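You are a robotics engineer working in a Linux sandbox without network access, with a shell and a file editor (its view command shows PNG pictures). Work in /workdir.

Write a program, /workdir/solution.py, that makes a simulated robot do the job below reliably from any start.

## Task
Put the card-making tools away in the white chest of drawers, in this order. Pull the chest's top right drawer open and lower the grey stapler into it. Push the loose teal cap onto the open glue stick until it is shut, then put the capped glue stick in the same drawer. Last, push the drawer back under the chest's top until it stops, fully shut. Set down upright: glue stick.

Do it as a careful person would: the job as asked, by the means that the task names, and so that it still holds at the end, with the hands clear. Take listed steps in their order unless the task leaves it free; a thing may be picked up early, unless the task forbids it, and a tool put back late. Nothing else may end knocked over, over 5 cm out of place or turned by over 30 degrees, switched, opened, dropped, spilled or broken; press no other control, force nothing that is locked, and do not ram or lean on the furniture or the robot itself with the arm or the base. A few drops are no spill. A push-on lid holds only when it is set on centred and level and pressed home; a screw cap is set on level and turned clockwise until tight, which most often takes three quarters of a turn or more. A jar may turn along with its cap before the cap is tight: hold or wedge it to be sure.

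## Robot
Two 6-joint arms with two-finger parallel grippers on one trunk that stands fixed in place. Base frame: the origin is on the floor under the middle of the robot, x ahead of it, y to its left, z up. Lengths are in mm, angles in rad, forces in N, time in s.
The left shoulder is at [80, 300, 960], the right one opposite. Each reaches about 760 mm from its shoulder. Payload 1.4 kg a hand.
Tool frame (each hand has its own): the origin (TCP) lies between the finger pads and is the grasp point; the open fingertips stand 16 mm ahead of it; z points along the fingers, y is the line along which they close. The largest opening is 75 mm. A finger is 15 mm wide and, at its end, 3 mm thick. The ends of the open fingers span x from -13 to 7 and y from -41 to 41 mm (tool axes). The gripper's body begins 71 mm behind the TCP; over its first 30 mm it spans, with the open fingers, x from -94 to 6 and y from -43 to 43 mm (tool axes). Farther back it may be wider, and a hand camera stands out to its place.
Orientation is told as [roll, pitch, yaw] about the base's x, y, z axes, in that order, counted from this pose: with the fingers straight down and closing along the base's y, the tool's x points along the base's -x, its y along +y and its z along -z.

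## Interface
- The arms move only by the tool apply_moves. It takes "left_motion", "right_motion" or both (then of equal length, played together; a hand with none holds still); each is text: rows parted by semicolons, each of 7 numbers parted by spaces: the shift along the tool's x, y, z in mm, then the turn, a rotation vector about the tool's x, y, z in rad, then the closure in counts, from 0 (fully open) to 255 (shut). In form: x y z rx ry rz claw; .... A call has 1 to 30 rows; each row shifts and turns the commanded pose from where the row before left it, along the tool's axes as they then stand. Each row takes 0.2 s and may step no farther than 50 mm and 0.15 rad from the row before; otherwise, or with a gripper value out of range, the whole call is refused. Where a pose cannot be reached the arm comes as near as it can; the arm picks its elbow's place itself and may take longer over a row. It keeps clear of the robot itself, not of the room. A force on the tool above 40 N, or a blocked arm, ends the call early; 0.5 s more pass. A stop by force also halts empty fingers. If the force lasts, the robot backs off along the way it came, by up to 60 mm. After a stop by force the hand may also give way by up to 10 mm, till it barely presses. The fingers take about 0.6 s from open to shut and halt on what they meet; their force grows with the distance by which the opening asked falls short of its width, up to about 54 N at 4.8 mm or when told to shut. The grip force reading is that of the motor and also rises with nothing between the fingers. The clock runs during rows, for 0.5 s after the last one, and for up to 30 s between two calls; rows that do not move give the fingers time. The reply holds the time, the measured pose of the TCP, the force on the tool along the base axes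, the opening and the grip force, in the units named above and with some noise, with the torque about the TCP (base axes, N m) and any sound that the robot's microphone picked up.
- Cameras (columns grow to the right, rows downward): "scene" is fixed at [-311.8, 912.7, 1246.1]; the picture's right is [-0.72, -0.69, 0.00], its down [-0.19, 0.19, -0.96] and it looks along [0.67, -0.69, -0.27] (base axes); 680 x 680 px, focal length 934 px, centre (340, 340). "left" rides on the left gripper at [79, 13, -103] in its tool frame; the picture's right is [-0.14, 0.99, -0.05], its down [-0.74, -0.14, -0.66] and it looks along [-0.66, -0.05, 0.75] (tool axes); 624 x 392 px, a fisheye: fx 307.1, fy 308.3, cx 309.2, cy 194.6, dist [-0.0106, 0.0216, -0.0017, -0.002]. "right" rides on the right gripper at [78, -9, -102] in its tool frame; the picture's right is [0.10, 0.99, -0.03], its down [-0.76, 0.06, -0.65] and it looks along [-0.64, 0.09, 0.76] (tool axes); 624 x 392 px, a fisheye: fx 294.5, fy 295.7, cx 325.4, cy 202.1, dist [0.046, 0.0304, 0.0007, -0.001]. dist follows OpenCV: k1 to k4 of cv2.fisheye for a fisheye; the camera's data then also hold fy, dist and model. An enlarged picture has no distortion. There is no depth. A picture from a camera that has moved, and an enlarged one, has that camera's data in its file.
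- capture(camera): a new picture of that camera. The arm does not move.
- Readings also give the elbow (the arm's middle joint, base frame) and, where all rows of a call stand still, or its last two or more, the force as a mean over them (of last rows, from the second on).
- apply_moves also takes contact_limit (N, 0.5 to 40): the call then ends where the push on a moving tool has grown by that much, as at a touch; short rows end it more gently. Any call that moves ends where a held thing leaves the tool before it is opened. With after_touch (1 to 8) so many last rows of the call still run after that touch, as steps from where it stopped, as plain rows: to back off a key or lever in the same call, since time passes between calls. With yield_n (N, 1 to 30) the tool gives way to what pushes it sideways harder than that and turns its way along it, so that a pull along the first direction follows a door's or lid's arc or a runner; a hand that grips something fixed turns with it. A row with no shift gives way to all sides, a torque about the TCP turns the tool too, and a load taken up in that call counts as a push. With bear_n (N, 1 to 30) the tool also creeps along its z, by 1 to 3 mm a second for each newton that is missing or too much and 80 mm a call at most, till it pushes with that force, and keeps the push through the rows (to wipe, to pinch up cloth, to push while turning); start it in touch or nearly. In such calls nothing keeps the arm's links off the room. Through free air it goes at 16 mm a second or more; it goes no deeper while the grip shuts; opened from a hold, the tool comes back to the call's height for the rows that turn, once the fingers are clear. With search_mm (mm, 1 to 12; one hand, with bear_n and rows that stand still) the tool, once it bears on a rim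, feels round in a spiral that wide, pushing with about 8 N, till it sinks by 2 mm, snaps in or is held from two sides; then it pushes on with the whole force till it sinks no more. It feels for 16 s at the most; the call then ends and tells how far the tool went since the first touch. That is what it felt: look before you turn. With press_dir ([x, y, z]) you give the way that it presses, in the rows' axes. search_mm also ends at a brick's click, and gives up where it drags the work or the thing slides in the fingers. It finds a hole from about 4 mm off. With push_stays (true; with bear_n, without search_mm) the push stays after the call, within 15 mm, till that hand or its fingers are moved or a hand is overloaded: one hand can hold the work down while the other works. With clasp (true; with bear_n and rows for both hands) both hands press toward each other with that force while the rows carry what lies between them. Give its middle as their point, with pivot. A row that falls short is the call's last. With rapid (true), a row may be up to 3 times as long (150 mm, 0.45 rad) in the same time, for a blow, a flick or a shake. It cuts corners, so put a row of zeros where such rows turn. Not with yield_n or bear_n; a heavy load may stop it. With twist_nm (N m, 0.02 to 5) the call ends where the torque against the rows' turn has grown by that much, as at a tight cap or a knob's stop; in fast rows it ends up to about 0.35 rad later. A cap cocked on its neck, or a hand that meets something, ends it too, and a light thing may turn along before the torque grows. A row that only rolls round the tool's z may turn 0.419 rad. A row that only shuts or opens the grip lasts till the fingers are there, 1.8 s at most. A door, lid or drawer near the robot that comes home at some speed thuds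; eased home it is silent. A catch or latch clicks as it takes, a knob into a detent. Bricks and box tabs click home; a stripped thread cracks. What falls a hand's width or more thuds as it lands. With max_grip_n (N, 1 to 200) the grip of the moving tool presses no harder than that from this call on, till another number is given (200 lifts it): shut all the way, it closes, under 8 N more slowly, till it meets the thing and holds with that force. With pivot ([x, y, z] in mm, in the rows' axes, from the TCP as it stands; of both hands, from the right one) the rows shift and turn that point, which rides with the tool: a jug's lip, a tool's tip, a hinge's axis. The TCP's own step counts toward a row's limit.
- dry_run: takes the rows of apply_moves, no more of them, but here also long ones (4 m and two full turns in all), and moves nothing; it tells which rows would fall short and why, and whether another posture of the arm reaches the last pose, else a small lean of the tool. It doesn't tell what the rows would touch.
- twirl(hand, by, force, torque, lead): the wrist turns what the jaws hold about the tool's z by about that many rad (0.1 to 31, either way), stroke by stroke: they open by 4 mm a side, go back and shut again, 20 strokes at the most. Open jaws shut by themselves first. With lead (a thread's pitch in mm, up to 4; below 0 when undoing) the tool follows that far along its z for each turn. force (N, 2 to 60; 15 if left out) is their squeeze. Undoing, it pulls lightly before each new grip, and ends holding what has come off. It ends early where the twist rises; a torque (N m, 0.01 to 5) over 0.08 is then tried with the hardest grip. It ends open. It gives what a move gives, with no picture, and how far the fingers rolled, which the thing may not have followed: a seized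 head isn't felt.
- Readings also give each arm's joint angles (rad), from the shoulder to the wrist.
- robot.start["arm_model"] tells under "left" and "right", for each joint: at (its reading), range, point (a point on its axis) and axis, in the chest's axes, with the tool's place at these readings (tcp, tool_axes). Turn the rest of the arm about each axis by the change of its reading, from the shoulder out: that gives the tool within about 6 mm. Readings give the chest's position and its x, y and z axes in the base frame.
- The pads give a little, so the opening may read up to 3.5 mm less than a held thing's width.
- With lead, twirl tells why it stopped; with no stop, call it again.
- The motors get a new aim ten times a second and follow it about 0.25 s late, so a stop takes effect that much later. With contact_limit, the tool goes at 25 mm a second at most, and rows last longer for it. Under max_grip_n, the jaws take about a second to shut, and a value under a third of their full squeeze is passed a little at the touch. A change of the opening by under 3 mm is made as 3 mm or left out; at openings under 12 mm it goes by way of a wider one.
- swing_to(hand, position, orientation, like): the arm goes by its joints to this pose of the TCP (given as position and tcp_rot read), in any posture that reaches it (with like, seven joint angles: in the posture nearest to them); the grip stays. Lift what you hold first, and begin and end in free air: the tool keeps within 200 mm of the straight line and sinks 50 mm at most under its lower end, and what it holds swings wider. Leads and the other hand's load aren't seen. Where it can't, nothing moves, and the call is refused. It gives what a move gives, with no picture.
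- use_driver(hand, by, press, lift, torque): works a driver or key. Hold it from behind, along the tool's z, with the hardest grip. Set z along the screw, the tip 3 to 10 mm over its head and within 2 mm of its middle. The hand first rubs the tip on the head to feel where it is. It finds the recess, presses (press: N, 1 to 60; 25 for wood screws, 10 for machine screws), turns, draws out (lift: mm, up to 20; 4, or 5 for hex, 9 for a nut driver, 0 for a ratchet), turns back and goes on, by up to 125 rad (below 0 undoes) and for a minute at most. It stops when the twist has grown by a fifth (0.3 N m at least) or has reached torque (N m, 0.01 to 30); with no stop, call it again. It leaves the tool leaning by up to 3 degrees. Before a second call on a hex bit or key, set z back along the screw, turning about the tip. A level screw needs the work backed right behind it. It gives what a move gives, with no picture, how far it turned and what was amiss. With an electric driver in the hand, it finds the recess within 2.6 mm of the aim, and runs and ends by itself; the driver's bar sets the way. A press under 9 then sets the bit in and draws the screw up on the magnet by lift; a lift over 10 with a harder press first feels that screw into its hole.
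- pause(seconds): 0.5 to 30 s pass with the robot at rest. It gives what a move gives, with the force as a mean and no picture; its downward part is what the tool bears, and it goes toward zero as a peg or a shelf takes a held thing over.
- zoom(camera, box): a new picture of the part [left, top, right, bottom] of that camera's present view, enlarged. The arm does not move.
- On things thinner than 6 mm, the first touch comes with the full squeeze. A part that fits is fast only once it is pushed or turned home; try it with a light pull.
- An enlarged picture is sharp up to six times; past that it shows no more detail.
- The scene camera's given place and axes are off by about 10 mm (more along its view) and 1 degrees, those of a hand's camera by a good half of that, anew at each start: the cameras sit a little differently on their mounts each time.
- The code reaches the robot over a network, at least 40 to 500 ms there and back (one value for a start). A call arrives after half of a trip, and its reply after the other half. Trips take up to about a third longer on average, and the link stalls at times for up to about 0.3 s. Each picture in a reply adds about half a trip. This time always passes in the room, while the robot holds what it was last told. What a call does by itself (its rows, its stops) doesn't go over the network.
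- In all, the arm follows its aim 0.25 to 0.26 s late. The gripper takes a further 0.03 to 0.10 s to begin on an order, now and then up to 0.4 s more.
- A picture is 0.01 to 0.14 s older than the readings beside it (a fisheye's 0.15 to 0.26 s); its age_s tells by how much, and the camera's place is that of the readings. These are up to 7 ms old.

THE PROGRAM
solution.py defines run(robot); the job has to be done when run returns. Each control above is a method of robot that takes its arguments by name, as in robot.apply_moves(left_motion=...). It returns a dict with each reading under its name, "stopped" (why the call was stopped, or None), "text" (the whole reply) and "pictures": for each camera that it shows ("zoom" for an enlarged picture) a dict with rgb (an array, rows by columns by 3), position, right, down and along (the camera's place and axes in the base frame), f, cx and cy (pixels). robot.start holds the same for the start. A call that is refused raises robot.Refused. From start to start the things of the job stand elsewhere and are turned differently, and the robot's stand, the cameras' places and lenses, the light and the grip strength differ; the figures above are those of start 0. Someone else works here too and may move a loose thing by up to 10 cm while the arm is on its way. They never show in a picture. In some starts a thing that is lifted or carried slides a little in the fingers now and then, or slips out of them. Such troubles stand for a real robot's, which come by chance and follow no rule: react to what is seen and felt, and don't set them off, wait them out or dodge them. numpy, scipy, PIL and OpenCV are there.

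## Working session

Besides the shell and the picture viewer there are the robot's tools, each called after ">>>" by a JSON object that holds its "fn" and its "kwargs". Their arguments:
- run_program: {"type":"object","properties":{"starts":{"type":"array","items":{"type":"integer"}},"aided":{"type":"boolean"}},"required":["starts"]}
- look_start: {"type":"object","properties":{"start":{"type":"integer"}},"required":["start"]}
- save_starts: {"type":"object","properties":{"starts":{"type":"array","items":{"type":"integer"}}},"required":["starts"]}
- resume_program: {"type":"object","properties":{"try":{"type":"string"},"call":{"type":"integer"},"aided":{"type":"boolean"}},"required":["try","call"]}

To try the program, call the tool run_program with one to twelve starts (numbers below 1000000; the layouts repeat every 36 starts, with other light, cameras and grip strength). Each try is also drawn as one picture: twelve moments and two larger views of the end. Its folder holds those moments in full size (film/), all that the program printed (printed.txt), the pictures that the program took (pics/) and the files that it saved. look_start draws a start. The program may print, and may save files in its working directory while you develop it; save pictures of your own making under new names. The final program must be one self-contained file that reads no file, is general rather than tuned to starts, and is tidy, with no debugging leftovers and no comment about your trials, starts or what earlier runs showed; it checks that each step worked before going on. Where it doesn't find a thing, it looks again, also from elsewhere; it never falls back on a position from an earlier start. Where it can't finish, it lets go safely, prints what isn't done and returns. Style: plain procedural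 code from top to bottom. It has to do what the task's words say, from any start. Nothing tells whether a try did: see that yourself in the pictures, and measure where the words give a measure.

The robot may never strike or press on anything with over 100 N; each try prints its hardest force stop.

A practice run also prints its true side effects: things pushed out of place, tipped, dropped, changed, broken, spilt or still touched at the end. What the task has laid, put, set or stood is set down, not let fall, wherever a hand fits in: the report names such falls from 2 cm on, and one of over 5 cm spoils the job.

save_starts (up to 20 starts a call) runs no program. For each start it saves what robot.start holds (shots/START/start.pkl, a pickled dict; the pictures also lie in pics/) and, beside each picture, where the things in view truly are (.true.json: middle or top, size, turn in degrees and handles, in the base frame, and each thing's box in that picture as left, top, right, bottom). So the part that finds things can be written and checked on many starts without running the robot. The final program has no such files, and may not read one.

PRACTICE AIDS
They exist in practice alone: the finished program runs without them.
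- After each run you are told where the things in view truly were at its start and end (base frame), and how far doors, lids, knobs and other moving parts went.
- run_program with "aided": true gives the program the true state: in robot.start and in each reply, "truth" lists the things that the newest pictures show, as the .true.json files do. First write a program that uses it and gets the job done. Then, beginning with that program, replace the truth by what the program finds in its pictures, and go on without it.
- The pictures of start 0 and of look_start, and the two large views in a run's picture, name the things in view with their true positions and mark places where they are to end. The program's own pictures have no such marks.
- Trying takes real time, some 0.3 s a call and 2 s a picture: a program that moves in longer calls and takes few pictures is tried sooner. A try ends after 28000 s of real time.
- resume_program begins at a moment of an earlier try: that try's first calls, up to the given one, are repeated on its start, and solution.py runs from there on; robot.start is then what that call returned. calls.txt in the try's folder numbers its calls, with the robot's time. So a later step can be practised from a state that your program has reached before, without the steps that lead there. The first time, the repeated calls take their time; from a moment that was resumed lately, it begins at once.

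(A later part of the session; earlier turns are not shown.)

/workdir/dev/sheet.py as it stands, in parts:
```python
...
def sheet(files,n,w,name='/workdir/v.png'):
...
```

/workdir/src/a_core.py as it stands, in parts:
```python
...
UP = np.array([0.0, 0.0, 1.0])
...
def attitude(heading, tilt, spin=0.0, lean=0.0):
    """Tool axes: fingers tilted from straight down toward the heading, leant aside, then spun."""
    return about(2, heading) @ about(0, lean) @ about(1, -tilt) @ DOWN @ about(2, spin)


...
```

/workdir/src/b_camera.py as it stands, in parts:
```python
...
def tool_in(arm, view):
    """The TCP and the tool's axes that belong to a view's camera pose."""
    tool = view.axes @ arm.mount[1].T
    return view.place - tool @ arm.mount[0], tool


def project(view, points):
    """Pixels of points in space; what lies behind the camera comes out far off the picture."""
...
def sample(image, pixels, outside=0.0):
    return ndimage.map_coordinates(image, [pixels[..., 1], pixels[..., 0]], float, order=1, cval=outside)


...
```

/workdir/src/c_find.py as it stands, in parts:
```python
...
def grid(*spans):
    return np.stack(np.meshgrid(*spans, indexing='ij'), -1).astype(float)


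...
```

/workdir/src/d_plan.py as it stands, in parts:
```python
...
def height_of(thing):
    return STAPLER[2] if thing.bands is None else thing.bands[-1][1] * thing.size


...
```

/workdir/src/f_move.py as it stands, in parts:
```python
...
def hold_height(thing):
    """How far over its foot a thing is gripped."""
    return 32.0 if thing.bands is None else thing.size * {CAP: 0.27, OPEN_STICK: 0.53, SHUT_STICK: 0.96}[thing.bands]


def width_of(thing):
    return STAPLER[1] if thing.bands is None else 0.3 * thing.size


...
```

```bash
cd /workdir && cat src/c_find.py; cat dev/load.py dev/sheet.py dev/n.sh dev/rep.py
```

```text
# ---------------------------------------------------------------- fitting shapes to pictures

def nearest_edges(image, pixels, outward, reach):
    """How far outward from each pixel the image falls most steeply, and by how much it falls there."""
    steps = np.arange(-reach - 3, reach + 3.1, 0.25)
    along = outward[:, ::-1] * [1, -1]
    line = pixels[:, None] + steps[:, None] * outward[:, None]
    profile = np.mean([sample(image, line + k * along[:, None], np.nan) for k in (-1, 0, 1)], 0)
    fall = np.nan_to_num(-ndimage.gaussian_filter1d(profile, 2.5, order=1) * 10)[:, 12:-12]
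    best = (fall * (1 - 0.4 * (steps[12:-12] / reach) ** 2)).argmax(1)
    return steps[12:-12][best], fall[np.arange(len(best)), best]


def fit_outline(views, outline, start, spread, reaches):
    """Move a shape onto the edges that the views show. Returns its values and the share of it that is seen.

    outline(values, view) lists curves, each with an image that is higher inside and with a point inside.
    spread tells how far the values may be from start (one by one, or as rows of joint changes).
    reaches tells how far (mm) edges are sought in each round. Each view may shift a little, for the play in the joints.
    """
    spread = np.diag(spread) if np.ndim(spread) == 1 else spread
    count = len(spread)
    state = np.zeros(count + 2 * len(views))
    for reach in reaches:
        values = start + state[:count] @ spread
        rows, misses, weights = [], [], []
        for number, view in enumerate(views):
            own = slice(count + 2 * number, count + 2 * number + 2)
            play = 0.0015 * view.focal[0]
            nudged = [outline(values + step, view) for step in spread / 1000]
            for k, (image, points, inside) in enumerate(outline(values, view)):
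                pixels = project(view, points)
                outward = unit(np.gradient(pixels, axis=0)[:, ::-1] * [1, -1] + 1e-9)
                outward *= np.sign(((pixels - project(view, inside)) * outward).sum(1, keepdims=True))
                span = max(1.5, reach * view.focal[0] / np.linalg.norm(points.mean(0) - view.place))
                shifted = pixels + state[own] * play
                miss, fall = nearest_edges(image, shifted, outward, span)
                row = np.zeros((len(points), len(state)))
                row[:, :count] = ((project(view, np.array([n[k][1] for n in nudged])) - pixels) * outward).sum(2).T * 1000
                row[:, own] = outward * play
                shown = is_free(view, shifted - 2 * outward) & is_free(view, shifted + 2 * outward)
                rows.append(row[shown] / (span / 3))
                misses.append(miss[shown] / (span / 3))
                weights.append(np.clip(fall[shown] / 0.06 - 0.4, 0, 1))
        rows, misses, weights = np.vstack(rows), np.concatenate(misses), np.concatenate(weights)
        step = np.zeros(len(state))
        for _ in range(8):
            trust = weights / (1 + (misses - rows @ step) ** 2) ** 1.5 / 3
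            step = np.linalg.solve(rows.T * trust @ rows + np.eye(len(state)), rows.T @ (trust * misses) - state)
        state += step
    seen = (weights * (np.abs(misses - rows @ step) < 2)).sum() / max(len(weights), 20)
    return start + state[:count] @ spread, seen


def shown_at(view, image, points):
    """What an image shows at points in space; NaN where the view doesn't reach them."""
    pixels = project(view, points)
    return np.where(is_free(view, pixels), sample(image, pixels), np.nan)


def agreed(layers, share=0.5, least=2):
    """The value that this share of the layers stay under; NaN where too few of them have one."""
    layers = np.sort(layers, axis=0)
    count = np.isfinite(layers).sum(0)
    value = np.take_along_axis(layers, np.round(share * np.maximum(count - 1, 0)).astype(int)[None], 0)[0]
    return np.where(count >= least, value, np.nan)


def grid(*spans):
    return np.stack(np.meshgrid(*spans, indexing='ij'), -1).astype(float)


# ---------------------------------------------------------------- finding the chest

# The chest's own axes: x to the right as one faces it, y inward, z up, from the middle of the top's front edge.
TOP_SIZE = np.array([732.0, 430.0])


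def chest_at(values):
    return SimpleNamespace(origin=np.array(values[:3]), yaw=values[3], axes=about(2, values[3]), width=values[4])


def in_room(chest, points):
    return chest.origin + np.asarray(points, float) @ chest.axes.T


def on_chest(chest, points):
    return (points - chest.origin) @ chest.axes


def top_outline(values, view):
    chest = chest_at(values)
    right = np.array([chest.width / 2, 0, 0])
    side = np.linspace([0, 15, 0], [0, 0.8 * TOP_SIZE[1], 0], 14)
    edges = (np.linspace(right, -right, 32)[1:-1], [0, 5, 0]), (side + right, [-5, 0, 0]), (side - right, [5, 0, 0])
    return [(view.plain, in_room(chest, edge), in_room(chest, edge + inward)) for edge, inward in edges]


def find_chest(arm, views):
    """The chest's top: a light rectangle whose edges lie at the same place in all views. None if there is none."""
    cell, half = 6.0, 150
    span = np.arange(-half, half + 1) * cell
    wide, deep = np.round(TOP_SIZE / cell).astype(int)
    for view in views:
        view.plain = np.where(cv2.dilate(view.blue, np.ones((5, 5))) > 0.2, np.nan, view.light)
    best = (0, None)
    for height in range(800, 900, 15):
        floor = grid(span, span, [height])[:, :, 0] + arm.points[0] * [1, 1, 0]
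        slopes = np.array([np.gradient(np.log(shown_at(view, view.plain, floor) + 0.07)) for view in views])
        slopes = np.nan_to_num(agreed(slopes)).transpose(1, 2, 0)
        slopes /= np.maximum(np.linalg.norm(slopes, axis=2, keepdims=True), 0.12)
        for yaw in np.radians(np.arange(-180, 180, 1.5)):
            axes = about(2, yaw)[:2, :2]
            back = np.c_[axes[::-1, ::-1], half - axes[::-1, ::-1] @ [half, half]]
            turned = cv2.warpAffine(slopes @ axes, back, slopes.shape[:2], flags=cv2.WARP_INVERSE_MAP + cv2.INTER_LINEAR)
            sides = cv2.boxFilter(turned[..., 0], -1, (deep, 3), anchor=(0, 1), normalize=False)
            front = cv2.boxFilter(turned[..., 1], -1, (3, wide), anchor=(1, wide - 1), normalize=False)
            score = front[wide:] - sides[wide:] + ndimage.maximum_filter1d(sides, 3, axis=0)[:-wide]
            score[:, :half] = 0
            if score.max() > best[0]:
                middle = (np.unravel_index(score.argmax(), score.shape) + np.array([wide / 2 - half, -half])) * cell
                best = (score.max(), [*(arm.points[0][:2] + axes @ middle), height, yaw, TOP_SIZE[0]])
    if best[1] is None:
        return None
    values, seen = fit_outline(views, top_outline, best[1], [10, 10, 15, 0.03, 8], (14, 8, 4, 3))
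    note('chest', best[0], np.array(best[1]), values, seen)  # DEV
    return chest_at(values) if seen > 0.5 else None


def top_grid(chest):
    span = np.arange(-chest.width / 2, chest.width / 2, 3)
    return in_room(chest, grid(span, np.arange(-30, TOP_SIZE[1], 3), [0])[:, :, 0])


# ---------------------------------------------------------------- finding the glue stick and its cap

# Bands from the foot up: bottom, top and radius as shares of the open stick's height, and whether teal.
FOOT, BODY = (0, 0.11, 0.138, True), (0.11, 0.706, 0.146, False)
OPEN_STICK = FOOT, BODY, (0.706, 0.876, 0.1225, True), (0.876, 1, 0.112, False)
SHUT_STICK = FOOT, BODY, (0.706, 1.114, 0.15, True)
CAP = (0, 0.408, 0.15, True),


def round_outline(bands):
    """The outline of a round thing's teal bands. Values: the foot's place, the size and the axis' slope."""
    def outline(values, view):
        foot, size, axis = values[:3], values[3], unit(np.r_[values[4:6], 1])
        toward = view.place - foot
        toward = toward - toward @ axis * axis
        ahead, aside = unit(toward), unit(np.cross(axis, toward))
        curves = []
        for number, (bottom, top, radius, teal) in enumerate(bands):
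            if not teal:
                continue

            def ring(height, angles, radius=radius):
                height, angles = (a[:, None] for a in np.broadcast_arrays(height, angles))
                return foot + size * (height * axis + radius * (np.cos(angles) * ahead + np.sin(angles) * aside))

            rim = np.arccos(min(0.9, radius * size / np.linalg.norm(toward)))
            arc = np.linspace(-0.7, 0.7, 9) * rim
            heights = np.linspace(bottom, top, int((top - bottom) * 30) + 3)[1:-1]
            upper = ring(top, arc, bands[number + 1][2]) if number + 1 < len(bands) else ring(top, arc + np.pi, radius - 0.004)
            middle = ring([(bottom + top) / 2], 0)
            curves += [(view.tint, ring(bottom, arc), ring(top, arc)), (view.tint, upper, ring(bottom, arc))]
            curves += [(view.tint, ring(heights, side * rim), middle) for side in (-1, 1)]
        return curves
    return outline


def find_round(views, bands, feet, sizes):
    """The best fit of a round, upright thing that stands on one of these places, or None."""
    feet = feet.reshape(-1, 3)
    best = (0.12, None)
    for size in sizes:
        scores = []
        for view in views:
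            ahead = unit((view.place - feet) * [1, 1, 0])
            aside = np.cross(UP, ahead)
            inside, outside = [], []
            for bottom, top, radius, teal in bands:
                middle = feet + size * (bottom + top) / 2 * UP
                (inside if teal else outside).append(middle + size * radius * ahead)
            inside.append(feet + 4 * UP + size * bands[0][2] * ahead)
            (inside if teal else outside).append(feet + size * top * UP)
            outside.append(feet + (size * bands[0][2] + 7) * ahead)
            beside = [middle + side * (size * radius + 6) * aside for side in (-1, 1)]
            inside, outside, beside = (shown_at(view, view.teal, np.array(p)) for p in (inside, outside, beside))
            scores.append(np.minimum(inside, 0.4).min(0) - np.fmax(np.r_[outside, beside], 0).mean(0) * 2)
        score = np.nan_to_num(agreed(scores, least=min(len(views), 1 + len(views) // 4)))
        if score.max() > best[0]:
            best = (score.max(), np.r_[feet[score.argmax()], size, 0, 0])
    if best[1] is None:
        return None
    values, seen = fit_outline(views, round_outline(bands), best[1], [6, 6, 3, 6, 1e-3, 1e-3], (7, 4, 2, 1))
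    note('round', len(bands), best[0], values, seen)  # DEV
    return values if seen > 0.5 else None


# ---------------------------------------------------------------- finding the stapler

STAPLER = np.array([150.0, 38.0, 58.0])


def base_edges(yaw):
    """The four straight edges of the stapler's base, from its middle: the outward direction and the points of each."""
    for side in range(4):
        outward, (out, along) = level(yaw + side * np.pi / 2), np.roll(STAPLER[:2], side) / 2
        yield outward, out * outward + np.outer(np.linspace(7 - along, along - 7, 20), np.cross(UP, outward))


def base_outline(start):
    """The edges of the stapler's black base that face the camera. Values: the foot's place and the direction."""
    def outline(values, view):
        return [(view.black, values[:3] + edge, values[:3] + edge - 5 * outward)
                for (outward, edge), (first, at) in zip(base_edges(values[3]), base_edges(start[3]))
                if unit(view.place - start[:3] - at.mean(0)) @ first > 0.1]
    return outline


def find_stapler(views, floor):
    """The middle of the stapler's foot and its direction, or None: a grey back over a long black base.

    floor is a grid of points, 3 mm apart, on the surface that it stands on.
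    """
    steps = unit(np.array([floor[1, 0], floor[0, 1]]) - floor[0, 0])
    black = np.float32([shown_at(view, view.black, floor) for view in views])
    fall = np.stack([-9 * ndimage.gaussian_filter(black, (0, 1.5, 1.5), order, radius=3) / 2 for order in ((0, 1, 0), (0, 0, 1))], -1)
    toward = np.float32([unit(view.place - floor) @ steps.T for view in views]) * np.isfinite(fall)
    fall = np.nan_to_num(fall)
    grey = [shown_at(view, np.float32((view.black < 0.8) & (view.blue < 0.22)), floor + 48 * UP) for view in views]
    grey = np.float32(np.nan_to_num(agreed(grey, 0.3, 1), nan=0.8))

    def mean_along(image, points):
        kernel = np.zeros((55, 55), np.float32)
        np.add.at(kernel, tuple(np.round(points @ steps.T / 3).astype(int).T + 27), 1 / len(points))
        return cv2.filter2D(image, -1, kernel, borderType=cv2.BORDER_CONSTANT)

    best = (0.56, None)
    for yaw in np.radians(np.arange(0, 180, 3)):
        found, sought = 0, 6
        for outward, edge in base_edges(yaw):
            outward = np.float32(steps @ outward)
            facing = np.clip(4 * toward @ outward - 0.2, 0, 1) * float(np.linalg.norm(edge[0] - edge[-1]) / 8 + 3)
            found = found + mean_along((facing * (fall @ outward)).sum(0), edge)
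            sought = sought + mean_along(facing.sum(0), edge)
        score = found / sought * mean_along(grey, np.outer(np.arange(-60, 61, 6), level(yaw)))
        if score.max() > best[0]:
            best = (score.max(), np.r_[floor.reshape(-1, 3)[score.argmax()], yaw])
    note('stapler', *best)  # DEV
    return None if best[1] is None else fit_stapler(views, best[1])


def fit_stapler(views, start):
    values, seen = fit_outline(views, base_outline(start), start, [5, 5, 1, 0.08], (8, 4, 3))
    note('fit', values, seen)  # DEV
    return values if seen > 0.6 else None


# ---------------------------------------------------------------- finding the handle

HANDLE = np.array([179.0, -26.0, -107.0])  # the middle of the shut top right drawer's bar, in the chest's axes


def drawer_opening(views, chest, handle, expected):
    """How far the drawer's bar, a shining ridge with dark edges, stands out from its shut place, or None.

    Near the expected opening a fainter ridge will do.
    """
    pulls = np.arange(-10, 340, 0.5)
    bar = handle + grid(np.arange(-75, 76, 5), -pulls, [0])[:, :, 0] @ chest.axes.T
    ridges = []
    for view in views:
        across = unit(np.cross(chest.axes[:, 0], bar - view.place))
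        light = np.log(shown_at(view, view.light, bar + np.multiply.outer([-5, 5, -1.5, 0, 1.5], across)) + 0.07)
        ridges.append(np.tanh(5 * agreed(light[2:].max(0) - light[:2].max(0), 0.65, least=8)))
    ridge = np.nansum(ridges, 0) / np.maximum(np.isfinite(ridges).sum(0), 2)
    ridge = ndimage.uniform_filter1d(ridge, 3) * np.where(np.abs(pulls - expected) < 22, 2, 1)
    note('bar', pulls[ridge.argmax()], ridge.max(), ridge[np.abs(pulls - pulls[ridge.argmax()]) > 12].max())  # DEV
    return pulls[ridge.argmax()] if ridge.max() > 0.58 else None
from util import *
import time
OFFLINE=True
for f in sorted(glob.glob('/workdir/src/*.py')): exec(compile(open(f).read(),f,'exec'))
SV=[1,2,5,8,9,13,15,20,22,25,26,46]
def survey_log(n,run='007'):
    L=pickle.load(open(f'/workdir/runs/{run}_start{n}/log.pkl','rb'))
    side=[list(r['pictures'])[0] for t,r in L if t=='v'][0]
    arm=new_arm(SimpleNamespace(start=L[0][1]),side)
    return arm,[as_view(arm,r['pictures'][side]) for t,r in L if t=='v']
def calibrated(n):
    f=f'/workdir/dev/cal{n}.pkl'
    if not os.path.exists(f):
        arm,views=survey_log(n);calibrate(arm,views);pickle.dump((arm,views),open(f,'wb'))
    arm,views=pickle.load(open(f,"rb"))
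    arm.white=white_of([v.rgb for v in views])
    for v in views: add_colour_maps(v,arm.white)
    return arm,views
def draw(v,pts=(),k=2,col=(255,0,0),im=None,r=1,gain=1.3):
    if im is None: im=cv2.resize(np.clip(v.rgb*gain,0,255).astype(np.uint8),None,fx=k,fy=k,interpolation=cv2.INTER_CUBIC)
    if len(pts):
      for p in project(v,np.reshape(pts,(-1,3))):
        if abs(p).max()<5000:cv2.circle(im,tuple(np.round(((p+.5)*k-.5)*16).astype(int).tolist()),int(r*16),col,-1,cv2.LINE_AA,4)
    return im
def run_views(d,zoom=False):
    from PIL import Image
    d='/workdir/runs/'+d;job=pickle.load(open(d+'/log.pkl','rb'));arm=job.arm;arm.reply=dict(arm.reply);arm.reply[arm.side+'_grip_width']=75;V={}
    for f in sorted(glob.glob(d+'/pics/*_%s.png'%('zoom' if zoom else arm.side))):
        p=json.load(open(f[:-4]+'.json'));p={k:np.array(v) if isinstance(v,list) else v for k,v in p.items()};p['rgb']=np.array(Image.open(f).convert('RGB'))
        V[int(os.path.basename(f)[:3])]=as_view(arm,p)
    return job,V
import sys,os
from PIL import Image, ImageDraw
def sheet(files,n,w,name='/workdir/v.png'):
    ims=[Image.open(f).convert('RGB') if isinstance(f,str) else Image.fromarray(f) for f in files]
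    ims=[im.resize((w,int(im.height*w/im.width)),Image.LANCZOS) for im in ims]
    hs=[max(im.height for im in ims[i:i+n]) for i in range(0,len(ims),n)]
    S=Image.new('RGB',(n*w,sum(hs)))
    for k,im in enumerate(ims):
        if isinstance(files[k],str): ImageDraw.Draw(im).text((3,3),os.path.basename(files[k])[:-4],fill=(255,255,0),font_size=14)
        S.paste(im,((k%n)*w,sum(hs[:k//n])))
    S.save(name)
if __name__=='__main__': sheet(sys.argv[3:],int(sys.argv[1]),int(sys.argv[2]))
# usage: n.sh RUN 'regex' [starts...]
r=$1; p=$2; shift; shift
for d in $(if [ $# -eq 0 ]; then ls -d /workdir/runs/${r}_*; else for s in "$@"; do echo /workdir/runs/${r}_start$s; done; fi); do echo "== ${d##*start}"; grep -E "^($p)" $d/notes.txt | sed -E 's/ +/ /g; s/\[ /[/g; s/(line up.*true \[[^]]*\]).*/\1/; s/\. / /g; s/,//g' | cut -c1-${W:-150}; done
def rep(f,a,b,n=1):
    f='/workdir/src/'+[x for x in __import__('os').listdir('/workdir/src') if x.startswith(f)][0];s=open(f).read()
    assert s.count(a)==n,(f,s.count(a),a[:70])
    open(f,'w').write(s.replace(a,b))
def repdef(f,name,new):
    import re
    f='/workdir/src/'+[x for x in __import__('os').listdir('/workdir/src') if x.startswith(f)][0];s=open(f).read()
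    m=re.search(r'^def '+name+r'\(.*?(?=^\n\n\S|\Z)',s,re.S|re.M);assert m,name
    open(f,'w').write(s[:m.start()]+new.strip('\n')+'\n'+s[m.end():] if new else s[:m.start()-2]+s[m.end():])
```

```bash
cd /workdir/dev && cat > t30.py <<'E'
from load import *
from sheet import sheet
ims=[]
for s in (107,109):
    job=pickle.load(open(f'/workdir/runs/020_start{s}/log.pkl','rb'))
    for k in ((0,3,5) if s==107 else (0,)):
        name,V=job.log[k]
        ims+=[v.rgb for v in V[:2]]
sheet(ims,2,624)
E
python3 t30.py
```

```text
(no output)
```

View /workdir/v.png

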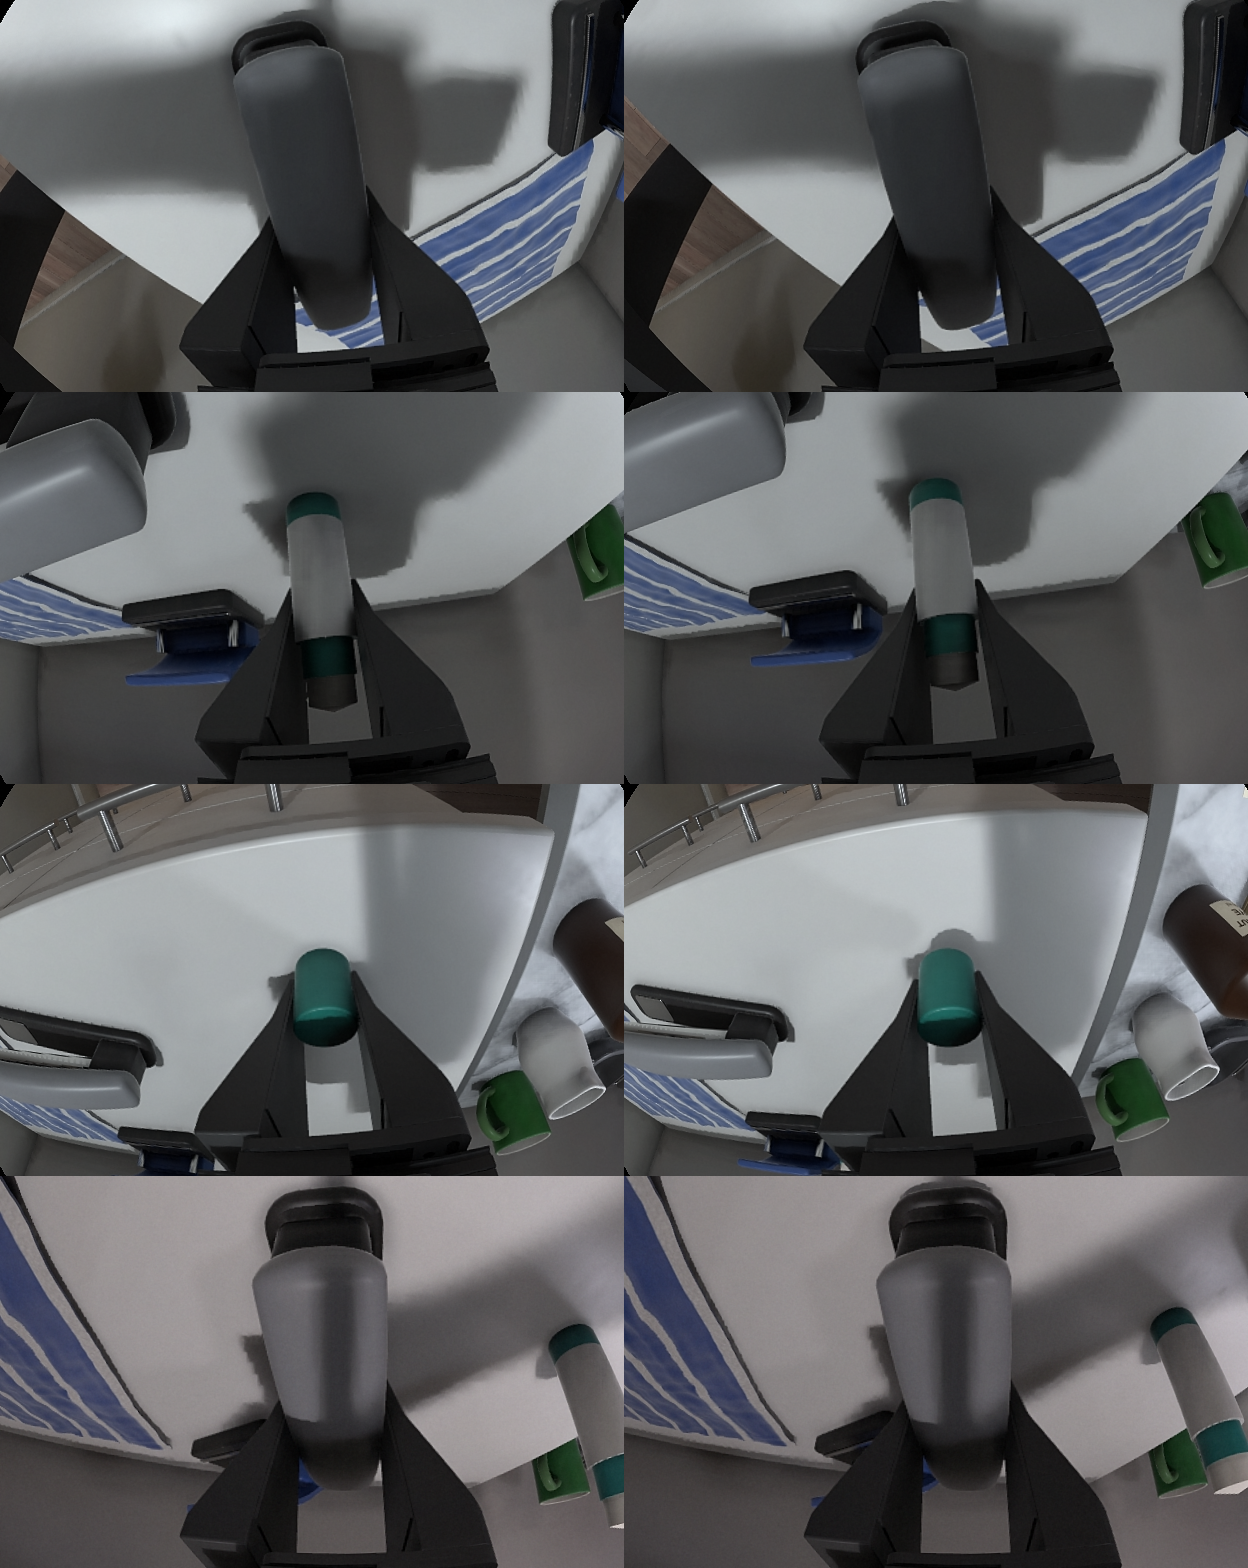

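```bash
cd /workdir && ls -d runs/01[5-9]* | tr '\n' ' '; for d in runs/019_start107 runs/019_start109; do echo; echo == $d; grep stapler $d/trace.txt | head -14 | cut -c1-90; done
```

```text
runs/015_start42 runs/015_start55 runs/016_start39 runs/016_start41 runs/016_start42 runs/016_start53 runs/017_start100 runs/017_start101 runs/017_start102 runs/017_start103 runs/017_start104 runs/017_start41 runs/018_start105 runs/018_start106 runs/018_start107 runs/018_start108 runs/018_start109 runs/018_start112 runs/018_start115 runs/019_start107 runs/019_start109 
== runs/019_start107
124.2 stapler z865 [ -3.  -6. -15.] tilt 2 w34.3 f59.9 [ 5.  1. -0.]
126.0 stapler z892 [ -1.  -8. -42.] tilt 4 w36.2 f59.8 [-2. -1.  0.]
130.1 stapler z893 [  5.  -6. -41.] tilt 6 w35.9 f60.2 [-4. -1. -4.]
133.1 stapler z895 [ 10.  -2. -40.] tilt 9 w35.9 f60.2 [-6. -1. -3.]
136.1 stapler z895 [ 12.   5. -40.] tilt 11 w35.9 f59.7 [-8.  0. -3.]
139.0 stapler z896 [ 10.  11. -42.] tilt 13 w35.6 f60.6 [ 5. -1. -1.]
141.9 stapler z895 [  7.  18. -42.] tilt 16 w35.6 f59.7 [-7.  3. -4.]
143.0 stapler z894 [  7.  18. -42.] tilt 16 w35.6 f60.1 [-7.  3. -2.]
147.7 stapler z741 [  9.  18. -41.] tilt 16 w35.9 f60.0 [-4.  2.  5.]
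149.0 stapler z740 [  9.  19. -40.] tilt 16 w35.6 f59.9 [-5.  2.  8.]
150.3 stapler z740 [  9.  18. -40.] tilt 16 w35.9 f60.0 [-5.  2.  9.]
151.6 stapler z739 [  9.  18. -39.] tilt 16 w35.9 f59.8 [-7.  3. 10.]
158.3 stapler z877 [  8.  18. -43.] tilt 16 w35.6 f60.0 [ 0.  0. -4.]
161.2 stapler z879 [  8.  14. -42.] tilt 15 w35.6 f60.5 [ 8. -3. -1.]

== runs/019_start109
124.6 stapler z869 [  2.  -5. -21.] tilt 1 w34.7 f55.1 [-2. -2. -0.]
126.7 stapler z891 [  1.  -5. -22.] tilt 1 w34.7 f55.1 [-2. -1. -6.]
129.9 stapler z890 [  4.  -2. -21.] tilt 1 w34.7 f55.1 [ 1.  0. -3.]
132.6 stapler z892 [  4.  -1. -21.] tilt 1 w34.7 f54.5 [ 4.  0. -1.]
135.2 stapler z895 [  4.   0. -21.] tilt 1 w34.7 f54.7 [-4.  1. -2.]
137.9 stapler z895 [  4.   2. -21.] tilt 1 w34.7 f55.2 [-6.  3. -3.]
140.6 stapler z897 [  2.   2. -22.] tilt 1 w34.7 f54.3 [-6.  3. -4.]
141.7 stapler z895 [  3.   2. -21.] tilt 0 w34.7 f54.4 [-7.  1. -3.]
146.3 stapler z730 [  3.   2. -22.] tilt 0 w34.7 f54.6 [-1.  0. -2.]
147.6 stapler z727 [  3.   1. -21.] tilt 1 w34.7 f54.7 [-0. -1. -1.]
148.9 stapler z721 [  3.   2. -21.] tilt 0 w34.7 f54.7 [-7.  3.  1.]
150.2 stapler z717 [  3.   2. -21.] tilt 0 w34.7 f54.6 [-2.  0.  0.]
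151.5 stapler z716 [  3.   3. -21.] tilt 0 w34.7 f54.8 [-5.  2.  1.]
152.7 stapler z716 [  3.   3. -21.] tilt 0 w34.7 f54.4 [-6.  2.  3.]
```

```bash
cd /workdir/dev && cat > t31.py <<'E'
from load import *
def edges_of(view):
    logs = cv2.GaussianBlur(np.log(view.rgb + 12.0), (0, 0), 1.2)
    down, right = np.gradient(logs, axis=(0, 1))
    doubled = ((right + 1j * down) ** 2).mean(2)
    return doubled / (np.abs(doubled) + 0.04 ** 2) * view.free

def slid(arm, thing, foot, tilt, views):
    radius = width_of(thing) / 2
    if thing.bands is None:
        skin = grid(np.arange(-82, 83), np.arange(-23, 23.1, 0.5), [48])
    else:
        skin = grid([-0.8 * radius], np.arange(-8, 9), np.arange(-8, height_of(thing) + 8, 0.5))
    slides = np.arange(-6, 41)
    points = foot + (skin.reshape(-1, 3) - slides[:, None, None] * UP) @ attitude(0.0, tilt)
    edges = []
    for view in views:
        place, axes = tool_in(arm, view)
        pixels = project(view, place + points @ axes.T)
        image = edges_of(view)
        edges.append(sample(image.real, pixels) + 1j * sample(image.imag, pixels))
    return slides, (edges[0][6] * edges[1].conj()).real.sum(1) / (np.abs(edges[0][6]) ** 2).sum(), edges
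if __name__=='__main__':
  for s in (107,109):
    job=pickle.load(open(f'/workdir/runs/020_start{s}/log.pkl','rb'));arm=job.arm
    for name,V in job.log:
        thing=job.things[name];place,axes=tool_in(arm,V[0]);tilt=np.arctan2(-axes[2,0],-axes[2,2])
        foot=-hold_height(thing)*UP@attitude(0.0,tilt)
        for v in V[1:]:
            t=time.time();d,sc,_=slid(arm,thing,foot,tilt,[V[0],v]);b=sc.argmax()
            print(s,name,round(tilt,2),d[b],sc[b].round(2),'next',sc[abs(d-d[b])>6].max().round(2),round(time.time()-t,2))
E
python3 t31.py
```

```text
107 stapler 0.2 0 0.86 next 0.31 0.32
107 stapler 0.2 0 0.85 next 0.31 0.24
107 stapler 0.2 0 0.83 next 0.32 0.24
107 stapler 0.2 0 0.81 next 0.3 0.23
107 stapler 0.2 0 0.87 next 0.28 0.23
107 stapler 0.2 0 0.85 next 0.28 0.24
107 glue stick 0.71 9 0.73 next 0.29 0.08
107 glue stick 0.71 9 0.74 next 0.32 0.08
107 glue stick 0.71 0 0.83 next 0.22 0.08
107 glue stick 0.71 0 0.84 next 0.21 0.07
107 cap 0.2 0 0.85 next 0.2 0.06
107 cap 0.2 0 0.82 next 0.21 0.06
107 cap 0.21 0 0.87 next 0.3 0.05
107 cap 0.21 0 0.87 next 0.25 0.06
109 stapler 0.4 0 0.68 next 0.21 0.25
109 stapler 0.4 0 0.71 next 0.25 0.26
109 stapler 0.4 0 0.75 next 0.17 0.25
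109 stapler 0.4 0 0.74 next 0.21 0.27
109 stapler 0.4 0 0.74 next 0.18 0.24
109 stapler 0.4 0 0.72 next 0.26 0.24
109 glue stick 0.4 0 0.88 next 0.32 0.08
109 glue stick 0.4 0 0.89 next 0.27 0.09
109 glue stick 0.41 0 0.89 next 0.27 0.08
109 glue stick 0.41 0 0.89 next 0.25 0.07
109 cap 0.4 0 0.77 next 0.47 0.05
109 cap 0.4 0 0.76 next 0.32 0.05
109 cap 0.4 0 0.77 next 0.35 0.05
109 cap 0.4 0 0.76 next 0.29 0.05
```

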